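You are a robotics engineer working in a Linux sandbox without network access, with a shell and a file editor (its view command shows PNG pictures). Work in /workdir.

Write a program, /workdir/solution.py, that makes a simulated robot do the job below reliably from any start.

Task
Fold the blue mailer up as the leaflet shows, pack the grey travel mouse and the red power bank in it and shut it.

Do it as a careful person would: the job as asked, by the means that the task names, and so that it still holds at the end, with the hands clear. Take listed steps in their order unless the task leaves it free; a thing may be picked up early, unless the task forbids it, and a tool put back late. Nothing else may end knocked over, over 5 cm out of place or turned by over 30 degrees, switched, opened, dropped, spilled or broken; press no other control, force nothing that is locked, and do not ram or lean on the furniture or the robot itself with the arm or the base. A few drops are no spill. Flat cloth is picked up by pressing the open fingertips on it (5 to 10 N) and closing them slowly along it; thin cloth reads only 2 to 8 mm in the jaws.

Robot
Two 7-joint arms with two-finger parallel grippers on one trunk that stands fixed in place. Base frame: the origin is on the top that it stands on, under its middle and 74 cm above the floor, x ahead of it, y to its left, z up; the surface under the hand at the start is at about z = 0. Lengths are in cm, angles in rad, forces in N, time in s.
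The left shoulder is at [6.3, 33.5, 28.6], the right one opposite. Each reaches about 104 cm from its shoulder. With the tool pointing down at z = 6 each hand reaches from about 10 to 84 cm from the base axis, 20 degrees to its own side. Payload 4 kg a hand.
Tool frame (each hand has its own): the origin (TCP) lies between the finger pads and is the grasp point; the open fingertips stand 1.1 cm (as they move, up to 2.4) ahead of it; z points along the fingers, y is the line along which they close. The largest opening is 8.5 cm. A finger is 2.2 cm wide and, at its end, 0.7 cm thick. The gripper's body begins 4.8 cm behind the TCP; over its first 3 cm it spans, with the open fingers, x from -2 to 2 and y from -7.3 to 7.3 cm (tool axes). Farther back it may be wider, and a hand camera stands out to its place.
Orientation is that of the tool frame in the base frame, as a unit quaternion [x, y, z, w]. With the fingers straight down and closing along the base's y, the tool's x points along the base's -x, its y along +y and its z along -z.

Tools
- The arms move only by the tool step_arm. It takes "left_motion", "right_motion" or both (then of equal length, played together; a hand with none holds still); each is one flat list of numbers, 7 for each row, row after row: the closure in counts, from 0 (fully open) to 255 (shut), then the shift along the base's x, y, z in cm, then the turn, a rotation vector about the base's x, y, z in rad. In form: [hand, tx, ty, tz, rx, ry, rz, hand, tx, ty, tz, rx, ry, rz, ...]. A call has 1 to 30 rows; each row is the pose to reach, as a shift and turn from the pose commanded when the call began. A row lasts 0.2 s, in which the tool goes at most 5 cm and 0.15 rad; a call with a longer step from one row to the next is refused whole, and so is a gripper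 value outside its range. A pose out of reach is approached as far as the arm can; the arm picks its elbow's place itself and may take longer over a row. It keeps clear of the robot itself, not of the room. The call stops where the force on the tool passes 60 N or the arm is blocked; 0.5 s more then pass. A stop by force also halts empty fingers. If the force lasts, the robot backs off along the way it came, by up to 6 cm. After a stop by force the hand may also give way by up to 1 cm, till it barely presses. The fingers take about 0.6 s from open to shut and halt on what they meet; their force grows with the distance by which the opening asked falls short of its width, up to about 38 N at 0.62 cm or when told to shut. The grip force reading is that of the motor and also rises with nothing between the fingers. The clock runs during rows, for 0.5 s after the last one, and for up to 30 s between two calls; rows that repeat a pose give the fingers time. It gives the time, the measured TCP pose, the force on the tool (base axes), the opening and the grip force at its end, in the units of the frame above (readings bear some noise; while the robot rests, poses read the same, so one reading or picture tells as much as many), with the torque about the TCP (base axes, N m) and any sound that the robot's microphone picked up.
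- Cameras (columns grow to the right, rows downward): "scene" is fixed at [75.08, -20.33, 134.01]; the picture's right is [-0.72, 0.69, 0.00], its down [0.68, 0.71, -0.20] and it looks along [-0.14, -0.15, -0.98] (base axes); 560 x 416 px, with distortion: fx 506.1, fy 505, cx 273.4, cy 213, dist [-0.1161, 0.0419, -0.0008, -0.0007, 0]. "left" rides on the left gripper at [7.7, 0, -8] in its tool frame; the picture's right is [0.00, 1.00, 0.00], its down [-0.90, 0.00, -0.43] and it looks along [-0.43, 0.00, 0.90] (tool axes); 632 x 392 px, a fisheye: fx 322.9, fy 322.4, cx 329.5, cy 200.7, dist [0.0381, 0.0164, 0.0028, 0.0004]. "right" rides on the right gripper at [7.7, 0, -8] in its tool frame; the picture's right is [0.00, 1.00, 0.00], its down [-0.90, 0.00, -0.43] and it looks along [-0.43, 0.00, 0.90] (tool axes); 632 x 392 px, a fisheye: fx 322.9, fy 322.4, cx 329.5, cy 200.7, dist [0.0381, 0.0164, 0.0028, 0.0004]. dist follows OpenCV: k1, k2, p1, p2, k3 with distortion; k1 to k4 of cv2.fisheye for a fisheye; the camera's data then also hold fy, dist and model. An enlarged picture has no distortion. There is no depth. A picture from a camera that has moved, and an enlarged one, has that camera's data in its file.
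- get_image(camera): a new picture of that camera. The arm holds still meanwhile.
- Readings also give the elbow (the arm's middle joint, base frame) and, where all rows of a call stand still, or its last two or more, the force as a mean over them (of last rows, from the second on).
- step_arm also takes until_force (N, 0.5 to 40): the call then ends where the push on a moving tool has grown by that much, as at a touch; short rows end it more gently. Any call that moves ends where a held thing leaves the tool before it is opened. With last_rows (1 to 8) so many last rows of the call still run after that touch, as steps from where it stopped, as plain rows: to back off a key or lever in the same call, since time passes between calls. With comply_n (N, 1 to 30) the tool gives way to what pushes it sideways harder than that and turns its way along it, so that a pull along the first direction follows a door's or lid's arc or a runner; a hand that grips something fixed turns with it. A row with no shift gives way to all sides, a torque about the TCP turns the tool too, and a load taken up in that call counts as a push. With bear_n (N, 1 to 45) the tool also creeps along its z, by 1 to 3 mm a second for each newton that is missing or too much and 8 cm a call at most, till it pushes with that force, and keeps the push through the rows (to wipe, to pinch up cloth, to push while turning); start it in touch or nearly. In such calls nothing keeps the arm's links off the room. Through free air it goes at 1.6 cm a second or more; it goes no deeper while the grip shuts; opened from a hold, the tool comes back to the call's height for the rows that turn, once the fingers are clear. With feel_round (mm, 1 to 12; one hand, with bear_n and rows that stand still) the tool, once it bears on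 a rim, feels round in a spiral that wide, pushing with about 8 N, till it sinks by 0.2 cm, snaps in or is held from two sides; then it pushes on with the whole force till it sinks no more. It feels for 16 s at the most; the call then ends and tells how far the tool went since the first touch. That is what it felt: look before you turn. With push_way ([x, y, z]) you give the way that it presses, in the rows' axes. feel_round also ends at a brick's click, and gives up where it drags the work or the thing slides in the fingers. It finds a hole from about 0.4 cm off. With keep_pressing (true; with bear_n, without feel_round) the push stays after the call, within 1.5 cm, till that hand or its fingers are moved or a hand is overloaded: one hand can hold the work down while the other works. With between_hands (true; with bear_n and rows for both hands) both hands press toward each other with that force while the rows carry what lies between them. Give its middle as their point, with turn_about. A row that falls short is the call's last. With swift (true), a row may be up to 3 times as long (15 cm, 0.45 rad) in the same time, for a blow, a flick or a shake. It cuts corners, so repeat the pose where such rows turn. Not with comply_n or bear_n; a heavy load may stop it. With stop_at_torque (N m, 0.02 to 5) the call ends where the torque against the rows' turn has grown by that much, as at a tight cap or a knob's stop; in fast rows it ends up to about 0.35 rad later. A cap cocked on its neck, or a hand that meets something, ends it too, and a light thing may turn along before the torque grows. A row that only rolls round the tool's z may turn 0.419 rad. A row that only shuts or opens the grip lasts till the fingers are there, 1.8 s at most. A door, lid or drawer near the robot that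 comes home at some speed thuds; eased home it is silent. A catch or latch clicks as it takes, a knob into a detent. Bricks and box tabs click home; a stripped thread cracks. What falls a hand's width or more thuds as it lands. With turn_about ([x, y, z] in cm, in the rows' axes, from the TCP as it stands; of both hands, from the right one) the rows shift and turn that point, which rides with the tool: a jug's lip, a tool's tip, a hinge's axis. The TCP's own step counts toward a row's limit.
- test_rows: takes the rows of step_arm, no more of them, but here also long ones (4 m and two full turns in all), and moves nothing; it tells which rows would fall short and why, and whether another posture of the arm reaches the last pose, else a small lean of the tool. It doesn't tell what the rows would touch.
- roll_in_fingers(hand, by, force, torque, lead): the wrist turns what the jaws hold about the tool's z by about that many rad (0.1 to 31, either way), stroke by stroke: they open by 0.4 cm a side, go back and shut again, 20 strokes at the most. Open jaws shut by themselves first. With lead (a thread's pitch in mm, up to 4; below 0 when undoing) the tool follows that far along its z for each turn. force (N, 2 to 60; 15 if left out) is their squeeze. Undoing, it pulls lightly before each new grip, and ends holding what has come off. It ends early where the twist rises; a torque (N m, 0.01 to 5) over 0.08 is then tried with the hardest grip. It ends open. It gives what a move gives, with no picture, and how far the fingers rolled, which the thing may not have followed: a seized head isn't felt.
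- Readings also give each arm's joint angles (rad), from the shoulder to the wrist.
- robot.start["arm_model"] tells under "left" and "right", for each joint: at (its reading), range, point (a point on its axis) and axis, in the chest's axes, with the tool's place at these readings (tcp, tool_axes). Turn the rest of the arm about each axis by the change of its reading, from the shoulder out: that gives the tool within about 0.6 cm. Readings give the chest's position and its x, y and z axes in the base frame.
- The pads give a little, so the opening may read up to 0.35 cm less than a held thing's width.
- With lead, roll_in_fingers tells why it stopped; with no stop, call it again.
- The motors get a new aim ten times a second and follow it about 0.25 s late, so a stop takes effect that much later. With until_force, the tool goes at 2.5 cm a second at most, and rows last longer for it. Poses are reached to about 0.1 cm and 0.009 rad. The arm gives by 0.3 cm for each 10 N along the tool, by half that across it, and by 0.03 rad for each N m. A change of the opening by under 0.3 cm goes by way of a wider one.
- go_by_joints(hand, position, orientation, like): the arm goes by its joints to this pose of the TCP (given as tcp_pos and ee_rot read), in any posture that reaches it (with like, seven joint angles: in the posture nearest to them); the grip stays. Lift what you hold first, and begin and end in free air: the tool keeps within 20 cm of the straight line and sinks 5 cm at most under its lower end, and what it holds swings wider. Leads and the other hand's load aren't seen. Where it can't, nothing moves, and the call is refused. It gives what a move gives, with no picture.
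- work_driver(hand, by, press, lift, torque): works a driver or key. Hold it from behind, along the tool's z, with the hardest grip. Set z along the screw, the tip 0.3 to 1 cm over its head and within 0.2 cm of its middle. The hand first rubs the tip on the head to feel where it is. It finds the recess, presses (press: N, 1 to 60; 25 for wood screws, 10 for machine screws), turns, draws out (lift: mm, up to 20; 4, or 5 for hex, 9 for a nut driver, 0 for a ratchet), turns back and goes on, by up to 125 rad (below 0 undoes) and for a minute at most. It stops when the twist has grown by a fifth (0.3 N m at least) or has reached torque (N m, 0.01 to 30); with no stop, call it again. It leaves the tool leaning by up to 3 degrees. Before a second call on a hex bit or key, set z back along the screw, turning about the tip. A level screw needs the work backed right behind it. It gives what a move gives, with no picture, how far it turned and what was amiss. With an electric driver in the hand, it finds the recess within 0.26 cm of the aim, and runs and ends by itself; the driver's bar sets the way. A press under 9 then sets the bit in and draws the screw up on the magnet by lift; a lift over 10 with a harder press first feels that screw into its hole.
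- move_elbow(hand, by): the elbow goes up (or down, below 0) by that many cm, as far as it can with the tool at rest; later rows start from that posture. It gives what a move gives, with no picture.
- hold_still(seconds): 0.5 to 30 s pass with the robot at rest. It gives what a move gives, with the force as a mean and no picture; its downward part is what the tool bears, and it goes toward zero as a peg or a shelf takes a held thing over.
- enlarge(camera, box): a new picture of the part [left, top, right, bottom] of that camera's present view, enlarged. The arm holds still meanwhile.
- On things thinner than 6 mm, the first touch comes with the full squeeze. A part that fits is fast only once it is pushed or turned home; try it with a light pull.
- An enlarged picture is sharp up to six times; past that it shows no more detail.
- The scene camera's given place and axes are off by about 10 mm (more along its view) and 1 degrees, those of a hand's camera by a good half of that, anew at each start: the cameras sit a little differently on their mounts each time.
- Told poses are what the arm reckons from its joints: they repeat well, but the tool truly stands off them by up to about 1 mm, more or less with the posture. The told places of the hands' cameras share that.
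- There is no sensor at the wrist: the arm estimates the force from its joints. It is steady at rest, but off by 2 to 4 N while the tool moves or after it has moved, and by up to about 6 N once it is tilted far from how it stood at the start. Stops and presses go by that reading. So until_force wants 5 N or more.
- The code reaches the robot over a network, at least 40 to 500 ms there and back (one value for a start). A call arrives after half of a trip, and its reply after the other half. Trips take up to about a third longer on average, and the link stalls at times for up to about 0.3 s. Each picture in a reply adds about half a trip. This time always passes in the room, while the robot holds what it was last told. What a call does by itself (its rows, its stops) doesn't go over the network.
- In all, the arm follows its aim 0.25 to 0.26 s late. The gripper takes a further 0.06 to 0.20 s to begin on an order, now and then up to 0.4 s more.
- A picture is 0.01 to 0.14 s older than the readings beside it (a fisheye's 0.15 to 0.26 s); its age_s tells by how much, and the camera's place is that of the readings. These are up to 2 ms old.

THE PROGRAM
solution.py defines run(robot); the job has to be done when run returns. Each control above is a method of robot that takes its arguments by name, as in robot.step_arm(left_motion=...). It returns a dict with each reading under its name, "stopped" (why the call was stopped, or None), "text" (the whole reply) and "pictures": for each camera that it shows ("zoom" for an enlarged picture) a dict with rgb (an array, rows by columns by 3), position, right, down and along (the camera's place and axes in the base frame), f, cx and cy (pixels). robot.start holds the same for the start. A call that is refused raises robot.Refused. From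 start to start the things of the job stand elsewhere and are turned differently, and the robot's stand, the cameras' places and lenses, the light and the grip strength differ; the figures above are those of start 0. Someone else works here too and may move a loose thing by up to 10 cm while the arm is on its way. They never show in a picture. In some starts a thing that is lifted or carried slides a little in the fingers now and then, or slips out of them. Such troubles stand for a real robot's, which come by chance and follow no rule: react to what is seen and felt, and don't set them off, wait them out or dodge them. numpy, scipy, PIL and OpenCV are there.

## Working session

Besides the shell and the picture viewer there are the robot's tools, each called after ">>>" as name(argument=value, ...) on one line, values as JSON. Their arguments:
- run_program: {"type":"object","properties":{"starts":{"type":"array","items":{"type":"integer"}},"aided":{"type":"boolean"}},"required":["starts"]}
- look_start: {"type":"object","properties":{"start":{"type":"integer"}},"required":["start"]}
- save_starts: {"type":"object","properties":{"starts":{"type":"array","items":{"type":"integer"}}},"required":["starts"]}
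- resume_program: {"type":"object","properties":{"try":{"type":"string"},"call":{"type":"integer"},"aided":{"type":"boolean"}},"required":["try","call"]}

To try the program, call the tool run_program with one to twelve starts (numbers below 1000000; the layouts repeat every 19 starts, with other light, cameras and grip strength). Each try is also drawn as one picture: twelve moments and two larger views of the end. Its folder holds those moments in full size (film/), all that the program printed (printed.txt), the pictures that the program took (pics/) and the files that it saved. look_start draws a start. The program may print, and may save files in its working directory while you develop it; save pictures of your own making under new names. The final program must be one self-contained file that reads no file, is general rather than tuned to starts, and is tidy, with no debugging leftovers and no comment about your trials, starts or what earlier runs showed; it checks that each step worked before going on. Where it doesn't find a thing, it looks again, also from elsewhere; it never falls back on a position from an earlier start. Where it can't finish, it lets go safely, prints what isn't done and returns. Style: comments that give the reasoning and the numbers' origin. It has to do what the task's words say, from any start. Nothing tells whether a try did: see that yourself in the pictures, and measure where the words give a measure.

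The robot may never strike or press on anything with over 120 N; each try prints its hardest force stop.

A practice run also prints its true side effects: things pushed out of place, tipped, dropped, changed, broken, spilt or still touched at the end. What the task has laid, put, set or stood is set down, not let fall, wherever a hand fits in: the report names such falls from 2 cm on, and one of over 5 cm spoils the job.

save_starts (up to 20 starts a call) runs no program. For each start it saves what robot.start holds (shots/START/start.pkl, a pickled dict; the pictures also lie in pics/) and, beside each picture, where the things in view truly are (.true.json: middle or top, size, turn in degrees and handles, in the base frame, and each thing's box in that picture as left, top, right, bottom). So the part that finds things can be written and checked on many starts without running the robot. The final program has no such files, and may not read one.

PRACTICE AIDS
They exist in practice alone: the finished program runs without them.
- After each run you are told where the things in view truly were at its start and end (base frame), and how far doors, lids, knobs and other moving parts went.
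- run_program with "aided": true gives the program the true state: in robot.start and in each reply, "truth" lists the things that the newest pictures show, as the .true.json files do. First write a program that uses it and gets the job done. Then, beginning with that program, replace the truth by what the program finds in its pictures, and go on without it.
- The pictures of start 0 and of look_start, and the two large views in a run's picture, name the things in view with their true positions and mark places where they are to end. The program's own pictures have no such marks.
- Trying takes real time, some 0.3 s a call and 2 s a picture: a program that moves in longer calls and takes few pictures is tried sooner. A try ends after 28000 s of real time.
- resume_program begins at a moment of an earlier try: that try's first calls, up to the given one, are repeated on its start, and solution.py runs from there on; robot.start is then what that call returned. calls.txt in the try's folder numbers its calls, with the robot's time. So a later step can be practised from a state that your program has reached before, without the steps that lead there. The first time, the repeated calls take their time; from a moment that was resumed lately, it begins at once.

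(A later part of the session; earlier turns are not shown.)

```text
truly, parts that move: blue mailer left lid wing turns from 90 (shut) to 0 (open) degrees: 0 at the start, 0 to 172 on the way, 94.3 at the end; blue mailer left back ear turns from 90 (shut) to 0 (open) degrees: 0 at the start, -10.7 to 162.3 on the way, 89.5 at the end; blue mailer lid turns from 90 (shut) to 0 (open) degrees: -0 at the start, -1.9 to 91.1 on the way, 91.1 at the end; blue mailer tuck flap turns from 90 (shut) to 0 (open) degrees: -0 at the start, -0.3 to 108.5 on the way, 88.5 at the end; blue mailer back wall turns from 90 (shut) to 0 (open) degrees: -0 at the start, -0.3 to 142.5 on the way, 91.2 at the end; blue mailer left outer wall turns from 90 (shut) to 0 (open) degrees: -0 at the start, -0 to 90.4 on the way, 89.6 at the end; blue mailer left wall top turns from 90 (shut) to 0 (open) degrees: 0 at the start, 0 to 98.1 on the way, 85.3 at the end; blue mailer left inner wall turns from 90 (shut) to 0 (open) degrees: 0 at the start, 0 to 109.2 on the way, 94 at the end
The mailer is folded, packed and shut.

start 31338: the program ran to its end; ended at 550 s after 267 calls; force stops 0; side effects: none; picture: runs/063_start31338/film.png
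truly, at the start (base frame, cm): blue mailer middle [57.3, -35.4, 0.2], turned 106.0 degrees; grey travel mouse middle [59.1, -65.5, 1.1], turned 164.0 degrees; blue mailer inside top [57.0, -35.5, 0.3], turned 106.0 degrees; red power bank middle [27.9, -25.2, 0.9], turned 38.0 degrees; blue mailer left lid wing middle [43.1, -51.0, 0.2], turned to 0.0 degrees (shut 90.0, open 0.0); leaflet middle [26.6, -62.5, 13.3], turned 131.0 degrees; blue mailer left back ear middle [52.1, -49.5, 0.2], turned to 0.0 degrees (shut 90.0, open 0.0); blue mailer lid middle [40.1, -40.3, 0.2], turned to -0.0 degrees (shut 90.0, open 0.0); blue mailer back wall middle [48.6, -37.9, 0.2], turned to -0.0 degrees (shut 90.0, open 0.0); blue mailer tuck flap middle [31.9, -42.7, 0.2], turned to -0.0 degrees (shut 90.0, open 0.0); blue mailer left outer wall middle [60.9, -47.9, 0.2], turned to -0.0 degrees (shut 90.0, open 0.0); blue mailer left wall top middle [61.9, -51.3, 0.2], turned to 0.0 degrees (shut 90.0, open 0.0); blue mailer left inner wall middle [62.8, -54.6, 0.2], turned to 0.0 degrees (shut 90.0, open 0.0); blue mailer right inner wall middle [51.9, -16.3, 0.2], turned to 0.0 degrees (shut 90.0, open 0.0); blue mailer right lid wing middle [37.0, -29.7, 0.2], turned to 0.0 degrees (shut 90.0, open 0.0); blue mailer right wall top middle [52.8, -19.6, 0.2], turned to 0.0 degrees (shut 90.0, open 0.0)
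truly, at the end (base frame, cm): blue mailer middle [46.9, -21.7, 0.2], turned 95.0 degrees; blue mailer right wall top middle [46.1, -12.2, 6.5], turned to 83.3 degrees (shut 90.0, open 0.0); blue mailer left wall top middle [47.6, -31.2, 6.5], turned to 85.9 degrees (shut 90.0, open 0.0); blue mailer right outer wall middle [46.1, -11.9, 3.3], turned to 89.6 degrees (shut 90.0, open 0.0); blue mailer right front ear middle [49.5, -12.0, 3.3], turned to 89.5 degrees (shut 90.0, open 0.0); blue mailer right lid wing middle [46.1, -13.1, 3.9], turned to 91.2 degrees (shut 90.0, open 0.0); blue mailer left outer wall middle [47.6, -31.6, 3.3], turned to 89.6 degrees (shut 90.0, open 0.0); blue mailer right inner wall middle [46.1, -12.6, 3.4], turned to 96.0 degrees (shut 90.0, open 0.0); blue mailer left lid wing middle [47.5, -30.4, 3.9], turned to 91.3 degrees (shut 90.0, open 0.0); blue mailer left front ear middle [51.1, -30.9, 3.3], turned to 89.5 degrees (shut 90.0, open 0.0); blue mailer left inner wall middle [47.6, -30.8, 3.4], turned to 93.4 degrees (shut 90.0, open 0.0); blue mailer lid middle [46.8, -21.7, 6.2], turned to 91.1 degrees (shut 90.0, open 0.0); blue mailer front wall middle [52.9, -21.2, 3.3], turned to 86.3 degrees (shut 90.0, open 0.0); blue mailer tuck flap middle [52.5, -21.3, 3.2], turned to 88.4 degrees (shut 90.0, open 0.0); blue mailer back wall middle [41.0, -22.2, 3.3], turned to 91.2 degrees (shut 90.0, open 0.0); leaflet middle [26.6, -62.5, 13.3], turned 131.0 degrees
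truly, parts that move: blue mailer left lid wing turns from 90 (shut) to 0 (open) degrees: 0 at the start, 0 to 172 on the way, 91.3 at the end; blue mailer left back ear turns from 90 (shut) to 0 (open) degrees: 0 at the start, -15.4 to 164.4 on the way, 89.5 at the end; blue mailer lid turns from 90 (shut) to 0 (open) degrees: -0 at the start, -1.6 to 91.1 on the way, 91.1 at the end; blue mailer back wall turns from 90 (shut) to 0 (open) degrees: -0 at the start, -0.3 to 144.5 on the way, 91.2 at the end; blue mailer tuck flap turns from 90 (shut) to 0 (open) degrees: -0 at the start, -0.8 to 107.8 on the way, 88.4 at the end; blue mailer left outer wall turns from 90 (shut) to 0 (open) degrees: -0 at the start, -0 to 90.4 on the way, 89.6 at the end; blue mailer left wall top turns from 90 (shut) to 0 (open) degrees: 0 at the start, 0 to 98.3 on the way, 85.9 at the end; blue mailer left inner wall turns from 90 (shut) to 0 (open) degrees: 0 at the start, 0 to 109.3 on the way, 93.4 at the end
The mailer is folded, packed and shut.
```

```bash
cd /workdir; md5sum solution.py; cp solution.py good_063.py; [ -d src_063 ] || cp -r src src_063; ls runs/063_start78; cat runs/063_start78/printed.txt; cat runs/063_start78/calls.txt | head -80
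```

```text
9fd2af38a9e9c8b5c9dacd7f9ddb34c6  solution.py
calls.txt
film
film.png
pics
printed.txt
solution.py
Trouble while folding the back wall: the right arm has no posture for the pose wanted.
Trouble while seeing the mailer: the right arm has no posture for the pose wanted.
Trouble while seeing the mailer: the right arm has no posture for the pose wanted.
Trouble while seeing the mailer: the right arm has no posture for the pose wanted.
Trouble while seeing the mailer: the right arm has no posture for the pose wanted.
Trouble while seeing the mailer: the right arm has no posture for the pose wanted.
Trouble while seeing the mailer: the mailer is not to be made out in the pictures.
Trouble while seeing the mailer: the right arm has no posture for the pose wanted.
Trouble while seeing the mailer: the right arm has no posture for the pose wanted.
Not done: seeing the mailer, and the steps after it.
1 6.8 s go_by_joints
2 12.3 s go_by_joints
3 12.4 s enlarge
4 12.6 s get_image
5 12.8 s get_image
6 15.7 s step_arm
7 15.8 s enlarge
8 16.0 s get_image
9 16.2 s get_image
10 23.0 s step_arm
11 24.1 s step_arm
12 28.1 s step_arm
13 29.5 s step_arm
14 31.3 s step_arm
15 31.4 s enlarge
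16 31.6 s get_image
17 31.8 s get_image
18 34.6 s step_arm
19 37.2 s move_elbow
20 39.4 s step_arm
21 41.2 s step_arm
22 47.8 s step_arm
23 48.6 s step_arm
24 49.4 s step_arm
25 50.4 s step_arm
26 51.1 s step_arm
27 54.1 s step_arm
28 55.5 s step_arm
29 57.3 s step_arm
30 57.4 s enlarge
31 57.6 s get_image
32 57.8 s get_image
33 62.5 s step_arm
34 64.9 s step_arm
35 67.1 s step_arm
36 70.5 s step_arm
37 72.1 s step_arm
38 75.9 s step_arm
39 78.5 s step_arm
40 80.8 s step_arm
41 83.9 s step_arm
42 87.2 s step_arm
43 90.0 s step_arm
44 93.4 s step_arm
45 94.8 s step_arm
46 95.7 s step_arm
47 96.5 s step_arm
48 101.3 s step_arm
49 103.3 s step_arm
50 106.8 s step_arm
51 106.9 s enlarge
52 107.1 s get_image
53 107.3 s get_image
54 110.7 s step_arm
55 110.8 s enlarge
56 111.0 s get_image
57 111.2 s get_image
58 113.2 s step_arm
59 114.1 s step_arm
60 114.9 s step_arm
61 115.7 s step_arm
62 116.4 s step_arm
63 117.5 s step_arm
64 119.5 s go_by_joints
65 121.3 s move_elbow
66 122.8 s step_arm
67 122.9 s enlarge
68 123.1 s get_image
69 123.3 s get_image
70 127.2 s step_arm
71 127.3 s enlarge
72 127.5 s get_image
73 127.7 s get_image
74 130.2 s move_elbow
75 131.0 s step_arm
76 132.2 s step_arm
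77 132.9 s step_arm
78 133.7 s step_arm
79 134.5 s step_arm
80 135.3 s step_arm
```

View /workdir/runs/063_start78/film.png

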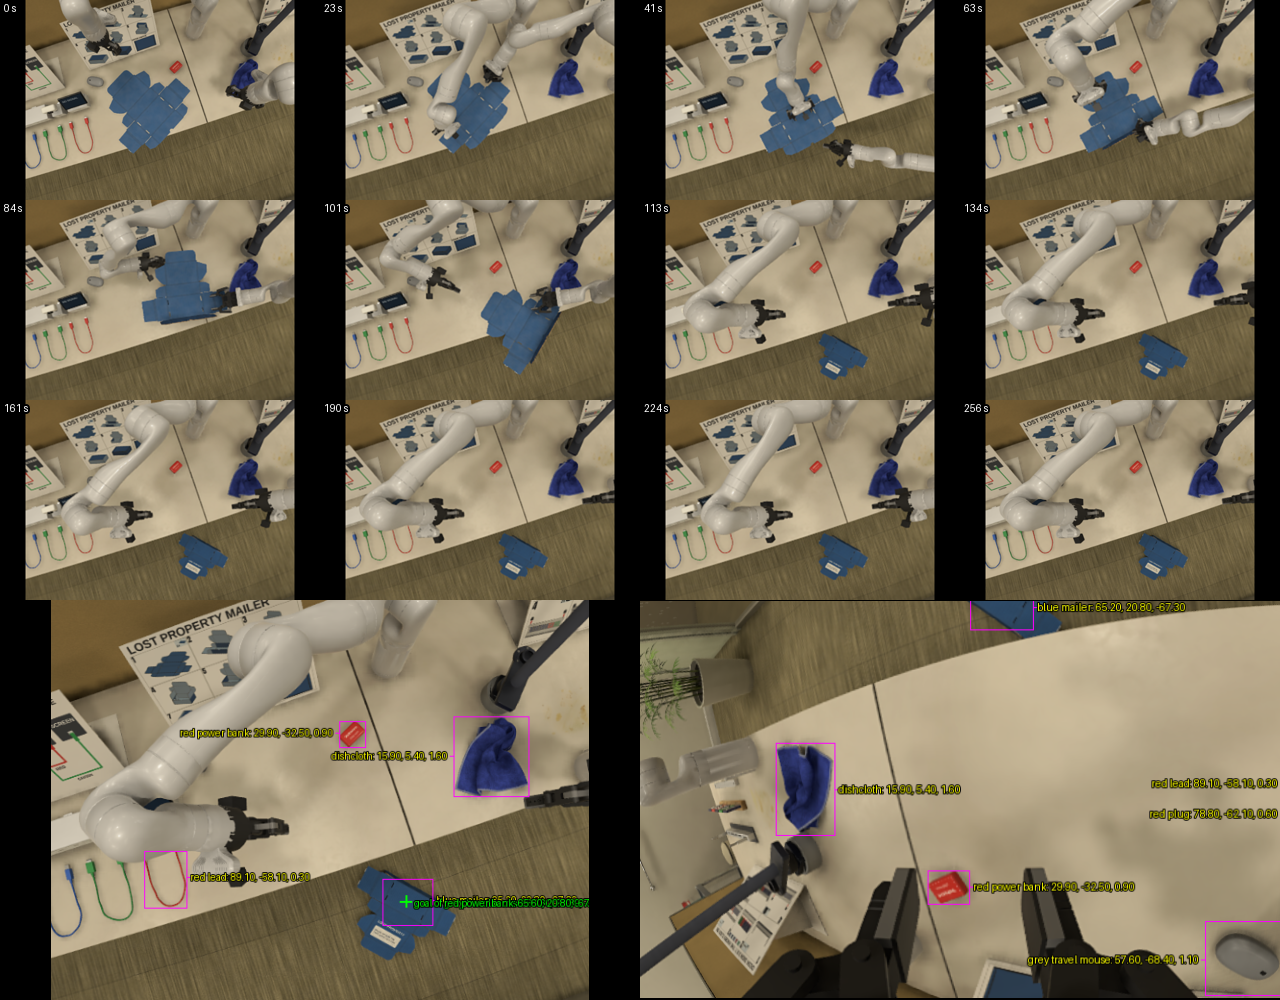

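```bash
cd /workdir; ls runs/063_start78/film runs/063_start78/pics | head -70; grep -n "def " src/f_fold.py; sed -n '/def fold_back/,/^    def [a-z_]*(/p' src/f_fold.py
```

```text
runs/063_start78/film:
00_0s.png
01_23s.png
02_41s.png
03_63s.png
04_84s.png
05_101s.png
06_113s.png
07_134s.png
08_161s.png
09_190s.png
10_224s.png
11_256s.png

runs/063_start78/pics:
000_left.json
000_left.png
000_right.json
000_right.png
000_scene.json
000_scene.png
005_zoom.json
005_zoom.png
006_left.json
006_left.png
007_right.json
007_right.png
009_zoom.json
009_zoom.png
010_left.json
010_left.png
011_right.json
011_right.png
019_zoom.json
019_zoom.png
020_left.json
020_left.png
021_right.json
021_right.png
038_zoom.json
038_zoom.png
039_left.json
039_left.png
040_right.json
040_right.png
067_zoom.json
067_zoom.png
068_left.json
068_left.png
069_right.json
069_right.png
071_zoom.json
071_zoom.png
072_left.json
072_left.png
073_right.json
073_right.png
085_zoom.json
085_zoom.png
086_left.json
086_left.png
087_right.json
087_right.png
090_zoom.json
090_zoom.png
091_left.json
091_left.png
092_right.json
092_right.png
104_zoom.json
14:def outer_face(fold, name, x, y, axes):
21:def pushing(name, angle, x, y, axes):
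26:def astride(s, height, gap):
34:    def __init__(self, robot):
48:    def place(self, box):
51:    def on_table(self, x, y, heading):
54:    def lies_at(self, x, y, heading):
58:    def vantage(self, s):
66:    def rolled_vantage(self, s, roll):
72:    def look(self, expected=None, stand_back=True):
97:    def survey(self):
129:    def pinch_front(self, s, lean=25):
140:    def check_card(self, s, complaint):
144:    def release_front(self, s, grip):
147:    def carry(self, pose, place):
161:    def hold_floor(self, s):
171:    def hold_end(self, s):
180:    def overbend(self, s, name, x, y, axes):
182:        def felt():
197:    def overhang(self):
201:    def at_edge(self):
206:    def slide_to_edge(self):
232:    def fold_front(self):
248:    def fold_back(self):
257:        def tipped(angle, height):
287:    def turn_to_arms(self):
297:    def fold_ears(self, s):
306:            def at(angle):
329:    def raising(s, angles):
335:    def raise_flap(self, s):
352:    def press_ears(self, s):
358:        def on_ears(wall, depth):
366:        def check(height, wall=90):
381:        def ease(share):
394:    def ease_front(self, s):
408:    def roll_wall(self, s):
410:        def rolling(top, inner, out, lean):
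418:        def spanning(outer):
480:    def drag(self, s):
491:    def leave_wall(self, s, press):
500:    def press_home(self, s):
515:    def crease_tuck(self):
517:        def grip(angle, gap=0):
533:    def crease_wing(self, s):
538:        def sweeping(angle, out=3.8):
557:    def shut_lid(self):
560:        def leading(lid, tuck, lean=0, gap=6.5, behind=0.0):
567:        def pressing(lid, gap, lean=0):
    def fold_back(self):
        """The left hand lifts the blank by its front wall, so that the right gets under the lid."""
        wall, hinge = ('wall', 1), vec(0, -WALL_Y, 0)
        level = leaning(80, rot(Z, 5) @ -X, -Y)
        # The folded crease is soft: under the blank's weight it opens to about 28 degrees, and to
        # less once it is tired. Holding the wall lower than that keeps the lid's end up.
        low = np.clip(0.6 * self.fold['wall', -1] - 28, 10, 20)
        grip = self.pinch_front(1, lean=35)

        def tipped(angle, height):
            return raised(swung(grip, hinge, X, self.fold['wall', -1] - angle), height)

        # 8 cm up, the blank passes over whatever lies flat on the table.
        self.carry(tipped(low, 8), BACK_FOLD_PLACE)
        self.move({-1: [(vec(-13, 25.5, 22), leaning(35, -X, -Y), 0), (vec(-12, 25.5, 10), leaning(65, -X, -Y), 0)]})
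        self.move({-1: [(vec(-11, 25.5, 5.7), level, 0), (vec(-5, 25.5, 5.7), level, 0)]})
        self.move({1: [tipped(*how) for how in ((35, 3), (50, 1.5), (70, 0.5), (93, 0))]},
                  step=0.7, carrying=True)
        self.check_card(1, 'the mailer slipped out of the fingers')
        self.release_front(1, tipped(93, 0))
        # Then it holds the right side flap down, which the lid doesn't sweep over.
        hold = (vec(14.7, 1.3, 0.1), leaning(50, X, -X), 6)
        above = (vec(17, 0, 14), leaning(40, X, -X), 6)
        self.move({1: [above, raised(hold, 5)]})
        self.move({1: [hold]}, step=0.5)
        self.move({-1: [pushing(wall, angle, -5, 25.5, level) for angle in (30, 45, 60)]
                   + [pushing(wall, angle, -4.5, 25.5, leaning(lean, -X, -Y))
                      for angle, lean in ((75, 75), (90, 70), (105, 65))]}, step=1.5)
        # The finger slides down to the wall itself, or the lid's crease would bend instead.
        steep = leaning(55, rot(Z, -30) @ -X, rot(Z, -30) @ -Y)
        self.move({-1: [pushing(wall, 118, -4, 24, steep), pushing(wall, 122, -4, 11, steep)]}, step=1.5)
        self.move({-1: [pushing(wall, angle, -4, 11, steep) for angle in (130, 140)]}, step=0.7)
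        self.overbend(-1, wall, -4, 11, steep)
        self.move({-1: [pushing(wall, 140, -4, 11, steep), pushing(wall, 122, -4, 11, steep),
                        pushing(wall, 110, -6, 16, steep), (vec(-14, 11, 12), steep, 0),
                        (vec(-22, 9, 14), steep, 0)]}, step=1.5)
        self.move({1: [raised(hold, 5), above]})
        self.look({wall: 72})

    def turn_to_arms(self):
```

```bash
cd /workdir; cat src/f_fold.py | head -330
```

```text
# ------------------------------------------------------------------------------- folding

# Creases spring back to about half of the angle that they were bent to, so each is overbent.
# Past 135 degrees a long wall's ears meet the side flaps and splay. From 147 on they no longer
# bear the front wall, which has no lid to stiffen it, and it would snap down.
WALL_OVERBEND, EAR_OVERBEND, TUCK_OVERBEND = {-1: 145, 1: 148}, 165, 110

# Places for the work, as x along the table's edge, y in from it, and heading against it. Both
# arms reach them with room in their joints. In the first, the right hand gets under the lid
# from the side. In the second, the mailer's ends face the two arms.
BACK_FOLD_PLACE, WORK_PLACE = (-47, 11, -12), (-48, 15.5, -40)


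def outer_face(fold, name, x, y, axes):
    """The pose in which shut fingertips (2.2 by 1.4 cm) touch a panel's outer face."""
    normal = placed(fold)[name][0][:, 2]
    depth = CARD / 2 + 1.1 * abs(normal @ axes[:, 0]) + 0.7 * abs(normal @ axes[:, 1])
    return spot(fold, name, x, y) - normal * depth, axes, 0


def pushing(name, angle, x, y, axes):
    """The same for a panel that hangs on the floor and stands at `angle`."""
    return outer_face({name: angle}, name, x, y, axes)


def astride(s, height, gap):
    """The fingers straight down on either side of an end wall, the outer one touching it."""
    return vec(s * (10.05 - max(gap, 1) / 2), 0, height), leaning(0, X, -Y), gap


class Folder:
    """The steps of the leaflet. Each begins and ends with both hands clear of the mailer."""

    def __init__(self, robot):
        self.hands = Hands(robot)
        self.eyes = Eyes(robot, self.hands)
        self.move = self.hands.move
        self.box = self.table = None
        self.fold = dict.fromkeys(CREASES, 0.0)
        self.work_place = WORK_PLACE
        self.latched, self.silent = set(), set()    # the ends that stand; those whose tabs weren't heard
        self.ears_due, self.lifted = set(ENDS), set()   # the ends whose ears want folding; whose flap was raised
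        self.least_ear = dict.fromkeys(ENDS, 62)    # the angle below which an ear is folded again
        self.creased = set()                        # the lid's flaps, once they were seen to keep their angle

    # ---- looking

    def place(self, box):
        self.box = self.hands.frame = box

    def on_table(self, x, y, heading):
        return Frame(self.table.outward((x, y, 0)), self.table.yaw + heading)

    def lies_at(self, x, y, heading):
        wanted = self.on_table(x, y, heading)
        return np.linalg.norm(self.box.origin - wanted.origin) < 3.5 and abs(wrapped(self.box.yaw - wanted.yaw)) < 8

    def vantage(self, s):
        """Where a hand waits, with its camera on the mailer."""
        if self.fold['wall', 1] > 25:
            return vec(s * 19, -3, 22), leaning(32, s * X, -Y), 4
        if s > 0:
            return vec(20, -2, 22), leaning(35, X, -X), 4
        return vec(-5, 14, 25), leaning(15, Y, -Y), 4

    def rolled_vantage(self, s, roll):
        """The vantage pose, with the camera rolled from the side away from the arm's shoulder."""
        tip, axes, _ = self.vantage(s)
        away = (tip - self.box.inward(self.hands.arms[s].shoulder)) * (1, 1, 0)
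        return tip, pointing(axes[:, 2], rot(Z, roll) @ away), FULL

    def look(self, expected=None, stand_back=True):
        """Measure the mailer; `expected` holds the angles that the last step should have left.

        Without `stand_back` the hands stay at their work, and may hide too much for a measure.
        """
        expected = expected or {}
        self.fold.update(expected)
        for s in self.latched:
            self.fold.update({**UPRIGHT, ('ear', s, 1): 90, ('ear', s, -1): 90,
                              ('outer', s): 90, ('top', s): 82, ('inner', s): 98})
        known = [name for name in CREASES for s in self.latched
                 if name in UPRIGHT or name[:2] in (('ear', s), ('outer', s), ('top', s), ('inner', s))]
        known += self.creased
        for attempt in range(3 if stand_back else 1):
            if stand_back:
                self.hands.settle({s: backed(self.vantage(s), 5 * attempt) for s in ENDS})
            views = self.eyes.all_views(self.box.outward((0, 4, 4)))
            seen = self.eyes.read_mailer(views, self.box, self.fold, set(expected) - set(known), known)
            if seen:
                self.place(seen[0])
                self.fold = seen[1]
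                return
        if stand_back:
            raise Trouble('the mailer is not to be made out in the pictures')

    def survey(self):
        """Find the blank and the table's edge, and true up the cameras on the blank's outline."""
        eyes, outline = self.eyes, self.eyes.outline
        spread = np.r_[10, 10, 10, np.zeros(len(CREASES))]
        views = [eyes.view(camera, picture) for camera, picture in self.hands.now.get('pictures', {}).items()]
        views = views or [eyes.take(camera) for camera in eyes.fixes]
        state = outline.find_blank(views)
        state, tally = outline.fit(views, state, spread, eyes.fixes, calibrate=True)
        if tally[:, 1].sum() < 100:
            raise Trouble('the flat mailer is not to be seen')
        self.place(Frame(state[:2], state[2]))
        # Only views rolled against each other tell a camera's own offset from the blank's place.
        for s in ENDS:
            self.hands.travel(s, self.rolled_vantage(s, -55))
        near = eyes.all_views(self.box.outward((0, 8, 0)), 40)
        self.move({s: [self.rolled_vantage(s, 35)] for s in ENDS}, turn=0.14)
        near += eyes.all_views(self.box.outward((0, 8, 0)), 40)
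        state, tally = outline.fit(near, state, spread, eyes.fixes, calibrate=True)
        # A single spoilt view is done without.
        agreeing = [view for view, (shown, fitting) in zip(near, tally) if fitting + 10 >= 0.75 * shown]
        if len(agreeing) < len(near) - 1:
            raise Trouble('the views of the flat mailer disagree')
        if len(agreeing) < len(near):
            near, state = agreeing, outline.fit(agreeing, state, spread, eyes.fixes, calibrate=True)[0]
        self.place(Frame(state[:2], state[2]))
        self.table = find_table_edge(near, self.box)
        if self.table is None:
            raise Trouble("the table's edge is not to be seen")
        return near + views[:1]

    # ---- holding

    def pinch_front(self, s, lean=25):
        """Take the front wall between the fingers of hand s; gives the grip's pose."""
        # The arms don't reach a wall that leans far out; the jaws stand it up a little as they shut.
        self.fold['wall', -1] = np.clip(70, self.fold['wall', -1], self.fold['wall', -1] + 10)
        wall = placed(self.fold)['wall', -1][0]
        grip = (spot(self.fold, ('wall', -1), s * 3.5, -9.25),
                pointing(wall @ rot(Z, s * lean) @ Y, wall @ (-s * X)), 0)
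        self.move({s: [raised(backed(grip, 6, 4), 6), backed(grip, 5, 4), backed(grip, 0, 4), grip, grip]})
        self.check_card(s, 'the fingers missed the front wall')
        return grip

    def check_card(self, s, complaint):
        if not CARD - 0.18 < self.hands.opening(s) < CARD + 0.3:
            raise Trouble(complaint)

    def release_front(self, s, grip):
        self.move({s: [backed(grip, 0, 4), backed(grip, 0, 4), backed(grip, 5, 4), raised(backed(grip, 6, 4), 6)]})

    def carry(self, pose, place):
        """Bring the mailer, which the left hand holds in `pose`, over a new place."""
        self.move({1: [pose]}, step=1, carrying=True)
        self.place(self.on_table(*place))
        try:
            self.move({1: [pose]}, step=1.5, turn=0.05, carrying=True)
            self.check_card(1, 'the mailer slipped out of the fingers')
        except Trouble:
            # It lies under the hand, wherever that has got to.
            tcp, axes = self.hands.measured(1)
            yaw = bearing((axes @ pose[1].T)[:, 0])
            self.place(Frame(tcp + axes[:, 2] * tip_ahead(0) - rot(Z, yaw) @ pose[0], yaw))
            raise

    def hold_floor(self, s):
        """Hand s presses the floor down from its end; gives the way off."""
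        # A side flap whose inner wall is bent already stands 12 cm high: the hand comes down inside it.
        bent = self.fold['top', s] + self.fold['inner', s] > 30
        hold = (vec(s * 4, -0.5, -0.2), leaning(18 if bent else 28, s * X, -s * X), 4)
        above = (vec(s * 4.5, -0.5, 17) if bent else vec(s * 12, -0.5, 14), hold[1], 4)
        self.move({s: [above, raised(hold, 4)]})
        self.move({s: [hold]}, step=0.7)
        return [raised(hold, 1.7), above]

    def hold_end(self, s):
        """Hand s pinches its rolled wall. It leans to the front, out of the lid wing's way."""
        grip = (vec(s * 9.5, -2.5, 3), leaning(20, -Y, -Y), 0)
        beside = (vec(s * 16, -5, 14), leaning(20, s * X - Y, -Y), 3.5)
        self.move({s: [beside, backed(grip, 6, 3.5), backed(grip, 0, 3.5), grip, grip, backed(grip, -0.4)]})
        if self.hands.opening(s) < 0.5:
            raise Trouble('the fingers missed the end wall')
        return [grip, backed(grip, 0, 3), backed(grip, 0, 3), backed(grip, 6, 3), beside]

    def overbend(self, s, name, x, y, axes):
        """Bend a long wall to WALL_OVERBEND. The arm gives under the load, so it is asked for more."""
        def felt():
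            tip, held, _ = self.hands.pose(s, measured=True)
            return min(np.arange(100, 170, 0.5), key=lambda angle: abs(
                (pushing(name, angle, x, y, held)[0] - tip) @ placed({name: angle})[name][0][:, 2]))

        asked = wanted = WALL_OVERBEND[name[1]]
        for _ in range(4):
            self.move({s: [pushing(name, asked, x, y, axes)]}, step=0.5)
            short = wanted - felt()
            if short < 1.5 or np.linalg.norm(self.hands.force(s)) > 28:
                break
            asked += min(1.5 * short, 8)

    # ---- step 2 of the leaflet: the long walls

    def overhang(self):
        """How far the point at which a finger gets under the front wall is beyond the table."""
        return -self.table.inward(self.box.outward((5, -11, 0)))[1]

    def at_edge(self):
        """Whether the front wall can be got at: over the edge, and within the left arm's reach."""
        return (self.overhang() > 2.2 and self.table.inward(self.box.origin)[0] > -64
                and -3 < wrapped(self.box.yaw - self.table.yaw) < 15)

    def slide_to_edge(self):
        """No finger gets under flat card, so its front wall is pushed out over the table's edge.

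        A fingertip stands behind each side flap, next to the back ear: the two steer the blank.
        """
        start = self.box
        heading = np.clip(wrapped(start.yaw - self.table.yaw), 2, 10)
        x, y, _ = self.table.inward(start.origin)
        end = self.on_table(max(x, -61), min(y, -3.5 - (rot(Z, heading) @ vec(5, -11, 0))[1]), heading)
        # Leaning toward the left arm's side, so that both reach; the tips' low edges skim the table.
        touch = {1: (vec(17.0, 6.25, 1.1 * sin(30) - 0.08), leaning(30, X, -X), 0),
                 -1: (vec(-15.9, 7.1, 0.7 * sin(15) - 0.08), leaning(15, X, -Y), 0)}
        behind = {s: (pose[0] + vec(s * 0.5, 0.9, 0), pose[1], 0) for s, pose in touch.items()}
        self.move({s: [raised(behind[s], 10), raised(behind[s], 1.5)] for s in ENDS})
        self.move({s: [behind[s]] for s in ENDS}, step=0.5)
        count = math.ceil((np.linalg.norm(end.origin - start.origin) + 0.3 * abs(wrapped(end.yaw - start.yaw))) / 0.8)
        ways = {s: [touch[s]] for s in ENDS}
        for t in np.arange(1, count + 1) / count:
            there = Frame(start.origin + t * (end.origin - start.origin), start.yaw + t * wrapped(end.yaw - start.yaw))
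            for s, (tip, axes, _) in touch.items():
                ways[s].append((start.inward(there.outward(tip)), start.axes.T @ there.axes @ axes, 0))
        self.move(ways, step=1.5)
        self.place(end)
        self.move({s: [raised(behind[s], 1), raised(behind[s], 10)] for s in ENDS})
        self.look()

    def fold_front(self):
        """The right hand holds the floor down; the left comes up under the front wall."""
        wall = ('wall', -1)
        hold = (vec(3, 3.5, -0.1), leaning(30, Y, -Y), FULL)
        low, high = (pointing(-vec(0.67, -0.74 * sin(deg), 0.74 * cos(deg)), -X) for deg in (42, 30))
        self.move({-1: [raised(hold, 4)], 1: [(vec(7, -17, 13), high, 0)]})
        self.move({-1: [hold]}, step=0.5)
        self.move({1: [(vec(5, -16, -3), low, 0)]})
        self.move({1: [(vec(5, y, z), low, 0) for y, z in ((-11.3, -2.9), (-11, 0), (-10.3, 1.5), (-9, 2.8), (-7, 3.8))]
                   + [pushing(wall, angle, 5, -10.6, high) for angle in (100, 120, 140)]}, step=0.7)
        self.overbend(1, wall, 5, -10.6, high)
        self.move({1: [pushing(wall, angle, 5, -10.6, high) for angle in range(140, 59, -20)]
                   + [(vec(5, -13, 4), low, 0)]}, step=1.5)
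        self.move({-1: [raised(hold, 12)], 1: [(vec(8, -14, 14), high, 0)]})
        self.look({wall: 80, ('ear', 1, -1): -12, ('ear', -1, -1): -12})

    def fold_back(self):
        """The left hand lifts the blank by its front wall, so that the right gets under the lid."""
        wall, hinge = ('wall', 1), vec(0, -WALL_Y, 0)
        level = leaning(80, rot(Z, 5) @ -X, -Y)
        # The folded crease is soft: under the blank's weight it opens to about 28 degrees, and to
        # less once it is tired. Holding the wall lower than that keeps the lid's end up.
        low = np.clip(0.6 * self.fold['wall', -1] - 28, 10, 20)
        grip = self.pinch_front(1, lean=35)

        def tipped(angle, height):
            return raised(swung(grip, hinge, X, self.fold['wall', -1] - angle), height)

        # 8 cm up, the blank passes over whatever lies flat on the table.
        self.carry(tipped(low, 8), BACK_FOLD_PLACE)
        self.move({-1: [(vec(-13, 25.5, 22), leaning(35, -X, -Y), 0), (vec(-12, 25.5, 10), leaning(65, -X, -Y), 0)]})
        self.move({-1: [(vec(-11, 25.5, 5.7), level, 0), (vec(-5, 25.5, 5.7), level, 0)]})
        self.move({1: [tipped(*how) for how in ((35, 3), (50, 1.5), (70, 0.5), (93, 0))]},
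                  step=0.7, carrying=True)
        self.check_card(1, 'the mailer slipped out of the fingers')
        self.release_front(1, tipped(93, 0))
        # Then it holds the right side flap down, which the lid doesn't sweep over.
        hold = (vec(14.7, 1.3, 0.1), leaning(50, X, -X), 6)
        above = (vec(17, 0, 14), leaning(40, X, -X), 6)
        self.move({1: [above, raised(hold, 5)]})
        self.move({1: [hold]}, step=0.5)
        self.move({-1: [pushing(wall, angle, -5, 25.5, level) for angle in (30, 45, 60)]
                   + [pushing(wall, angle, -4.5, 25.5, leaning(lean, -X, -Y))
                      for angle, lean in ((75, 75), (90, 70), (105, 65))]}, step=1.5)
        # The finger slides down to the wall itself, or the lid's crease would bend instead.
        steep = leaning(55, rot(Z, -30) @ -X, rot(Z, -30) @ -Y)
        self.move({-1: [pushing(wall, 118, -4, 24, steep), pushing(wall, 122, -4, 11, steep)]}, step=1.5)
        self.move({-1: [pushing(wall, angle, -4, 11, steep) for angle in (130, 140)]}, step=0.7)
        self.overbend(-1, wall, -4, 11, steep)
        self.move({-1: [pushing(wall, 140, -4, 11, steep), pushing(wall, 122, -4, 11, steep),
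                        pushing(wall, 110, -6, 16, steep), (vec(-14, 11, 12), steep, 0),
                        (vec(-22, 9, 14), steep, 0)]}, step=1.5)
        self.move({1: [raised(hold, 5), above]})
        self.look({wall: 72})

    def turn_to_arms(self):
        # Leaning, the hand would brush a lid wing that is folded already.
        grip = self.pinch_front(1, lean=25 if self.fold['wing', 1] < 45 else 3)
        self.carry(raised(grip, 2.5), self.work_place)
        self.move({1: [grip]}, step=1)
        self.release_front(1, grip)
        self.look()

    # ---- step 3: the ears

    def fold_ears(self, s):
        """Hand s sweeps its two ears round, nearly flat onto their walls; the other holds the mailer."""
        axes = leaning(50, s * X, -Y)
        let_go = self.hold_end(-s) if -s in self.latched else self.hold_floor(-s)
        self.move({s: [(vec(s * 22, 0, 13), axes, 0)]})
        for e in (1, -1):
            # Until an end wall holds them, the long walls rest at under 80 degrees.
            ear, wall = ('ear', s, e), min(self.fold['wall', e], 90 if self.latched else 80)

            def at(angle):
                return outer_face({('wall', e): wall, ear: angle}, ear, s * 13.2, e * 7.8, axes)

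            if self.fold['outer', s] > 15:
                # From the side, the knuckle would meet the raised flap's edge; from above, it bends it down.
                first, way = 45, [raised(at(45), 9), at(45)]
            else:
                # The fingertip comes down outside the ear, however its wall leans; a front ear may splay by 2.5 cm.
                first, out = -15 if e < 0 else 0, WALL_Y + 5.2 * cos(wall) + (5.5 if e < 0 else 3)
                way = [(vec(s * x, e * y, z), axes, 0) for x, y, z in ((19, 3, 9), (18.5, out, 7), (13.5, out, 2))]
            self.move({s: way})
            self.move({s: [at(angle) for angle in range(first, EAR_OVERBEND + 1, 15)]}, step=1)
            self.move({s: [at(140), at(115), at(90), (vec(s * 15, e * 3, 3), axes, 0),
                           (vec(s * 22, 0, 9), axes, 0)]}, step=1.5)
        self.move({-s: let_go}, step=2)
        self.ears_due.discard(s)
        self.least_ear[s] = 62
        self.lifted.discard(s)
        self.look({('ear', s, 1): 83, ('ear', s, -1): 83})

    # ---- step 4: the outer walls

    @staticmethod
    def raising(s, angles):
        """Poses that push a side flap up. The fingers stay near its end till it is steep: lower
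```

```bash
cd /workdir; python3 - <<'E'
from PIL import Image
d='runs/063_start78/'
fs=['film/03_63s.png','film/04_84s.png','film/05_101s.png','pics/038_zoom.png','pics/067_zoom.png','pics/068_left.png']
ims=[Image.open(d+f).convert('RGB') for f in fs]
print([i.size for i in ims])
W,H=640,476
o=Image.new('RGB',(W*3,H*2))
for k,i in enumerate(ims):
    i.thumbnail((W,H)) if i.width>W else None
    if i.width<W: i=i.resize((W,int(i.height*W/i.width)))
    o.paste(i,((k%3)*W,(k//3)*H))
o.save('pics/s.png')
E
cat src/h_job.py; cat mk.sh
```

```text
[(640, 400), (640, 400), (640, 400), (560, 414), (560, 414), (632, 392)]
# ------------------------------------------------------------------------------- the job

class Job(Packer):
    """Does whichever step the mailer, as last seen, needs next."""

    TRIES, STEPS = 4, 42    # of any one step, and in all; the job takes about 20 if nothing goes wrong

    def next_step(self):
        """The first step that is still to do, as (what it is, method, arguments); None at the end."""
        fold = self.fold
        if self.table is None:
            return 'finding the mailer', self.survey, ()
        if fold['wall', -1] < 45:
            if not self.at_edge():
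                return "sliding the mailer to the table's edge", self.slide_to_edge, ()
            return 'folding the front wall', self.fold_front, ()
        if fold['wall', 1] < 45:
            return 'folding the back wall', self.fold_back, ()
        if fold['lid'] < 25 and not self.lies_at(*self.work_place):
            return 'turning the mailer to the arms', self.turn_to_arms, ()
        open_ends = [s for s in (-1, 1) if s not in self.latched]
        for s in [*self.silent, *(s for s in open_ends if min(fold['outer', s], fold['inner', s]) > 76)]:
            return f'pressing the wall at the {HAND[s]} hand home', self.press_home, (s,)
        for s in open_ends:
            # An ear that isn't square lies on the side flap, which then doesn't stay up.
            if (s in self.ears_due or min(fold['ear', s, 1], fold['ear', s, -1]) < self.least_ear[s]
                    or (s in self.lifted and fold['outer', s] < 18)):
                return f'folding the ears at the {HAND[s]} hand', self.fold_ears, (s,)
        for s in open_ends[::-1]:
            if fold['outer', s] < 18:
                return f'raising the outer wall at the {HAND[s]} hand', self.raise_flap, (s,)
        for s in open_ends:
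            return f'rolling the inner wall at the {HAND[s]} hand', self.roll_wall, (s,)
        if fold['lid'] > 80:
            return None
        unpacked = [thing for thing in (self.mouse, self.bank) if not thing.packed]
        if fold['lid'] > 25 and not unpacked:
            return 'shutting the lid', self.shut_lid, ()
        if fold['tuck'] < 30:
            return 'creasing the tuck flap', self.crease_tuck, ()
        for s in ENDS:
            if fold['wing', s] < 80:
                return f'creasing the lid wing at the {HAND[s]} hand', self.crease_wing, (s,)
        for thing in unpacked:
            return f'packing the {thing.name}', self.pack, (thing,)
        return 'shutting the lid', self.shut_lid, ()

    def let_go(self):
        """Open the fingers a little and draw each hand back the way it points."""
        hands = self.hands
        for s in ENDS:
            hands.aim[s] = hands.measured(s)
            pose = hands.pose(s)
            if pose[0][2] < 21:
                gap = min(FULL, hands.opening(s) + 2) if pose[2] < hands.opening(s) - 0.1 else pose[2]
                try:
                    self.move({s: [backed(pose, 0, gap), backed(pose, 8, gap), raised(backed(pose, 12, gap), 4)]},
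                              step=2)
                except Trouble as trouble:
                    print(f'The {HAND[s]} hand could not back off: {trouble}.')

    def do(self):
        tries, lost = {}, False
        while True:
            what, step, arguments = ('seeing the mailer', self.look, ()) if lost else self.next_step() or (None,) * 3
            if what is None:
                print('The mailer is folded, packed and shut.')
                return
            tries[what] = tries.get(what, 0) + 1
            recurring = step in (self.look, self.turn_to_arms, self.pack)
            if sum(tries.values()) > self.STEPS or tries[what] > self.TRIES * (2 if recurring else 1):
                print(f'Not done: {what}, and the steps after it.')
                return
            try:
                step(*arguments)
                lost = False
            except Trouble as trouble:
                print(f'Trouble while {what}: {trouble}.')
                self.let_go()
                lost = self.table is not None


def run(robot):
    Job(robot).do()
# usage: [S=runs/NNN_startK/mark_123] [TRUST=1] [STOP=word] sh mk.sh [final]
if [ "$1" = final ]; then cat src/*.py > solution.py; else
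{ cat src/*.py; if [ -n "$S" ]; then echo "STATE = '$(base64 -w0 $S.pkl)'"; else echo "STATE = None"; fi; echo "LIMIT = ${LIMIT:-35}; TRUST = ${TRUST:-0}; STOP = '$STOP'"; cat dev/hook.py; } > solution.py; fi; python3 -m py_compile solution.py
```

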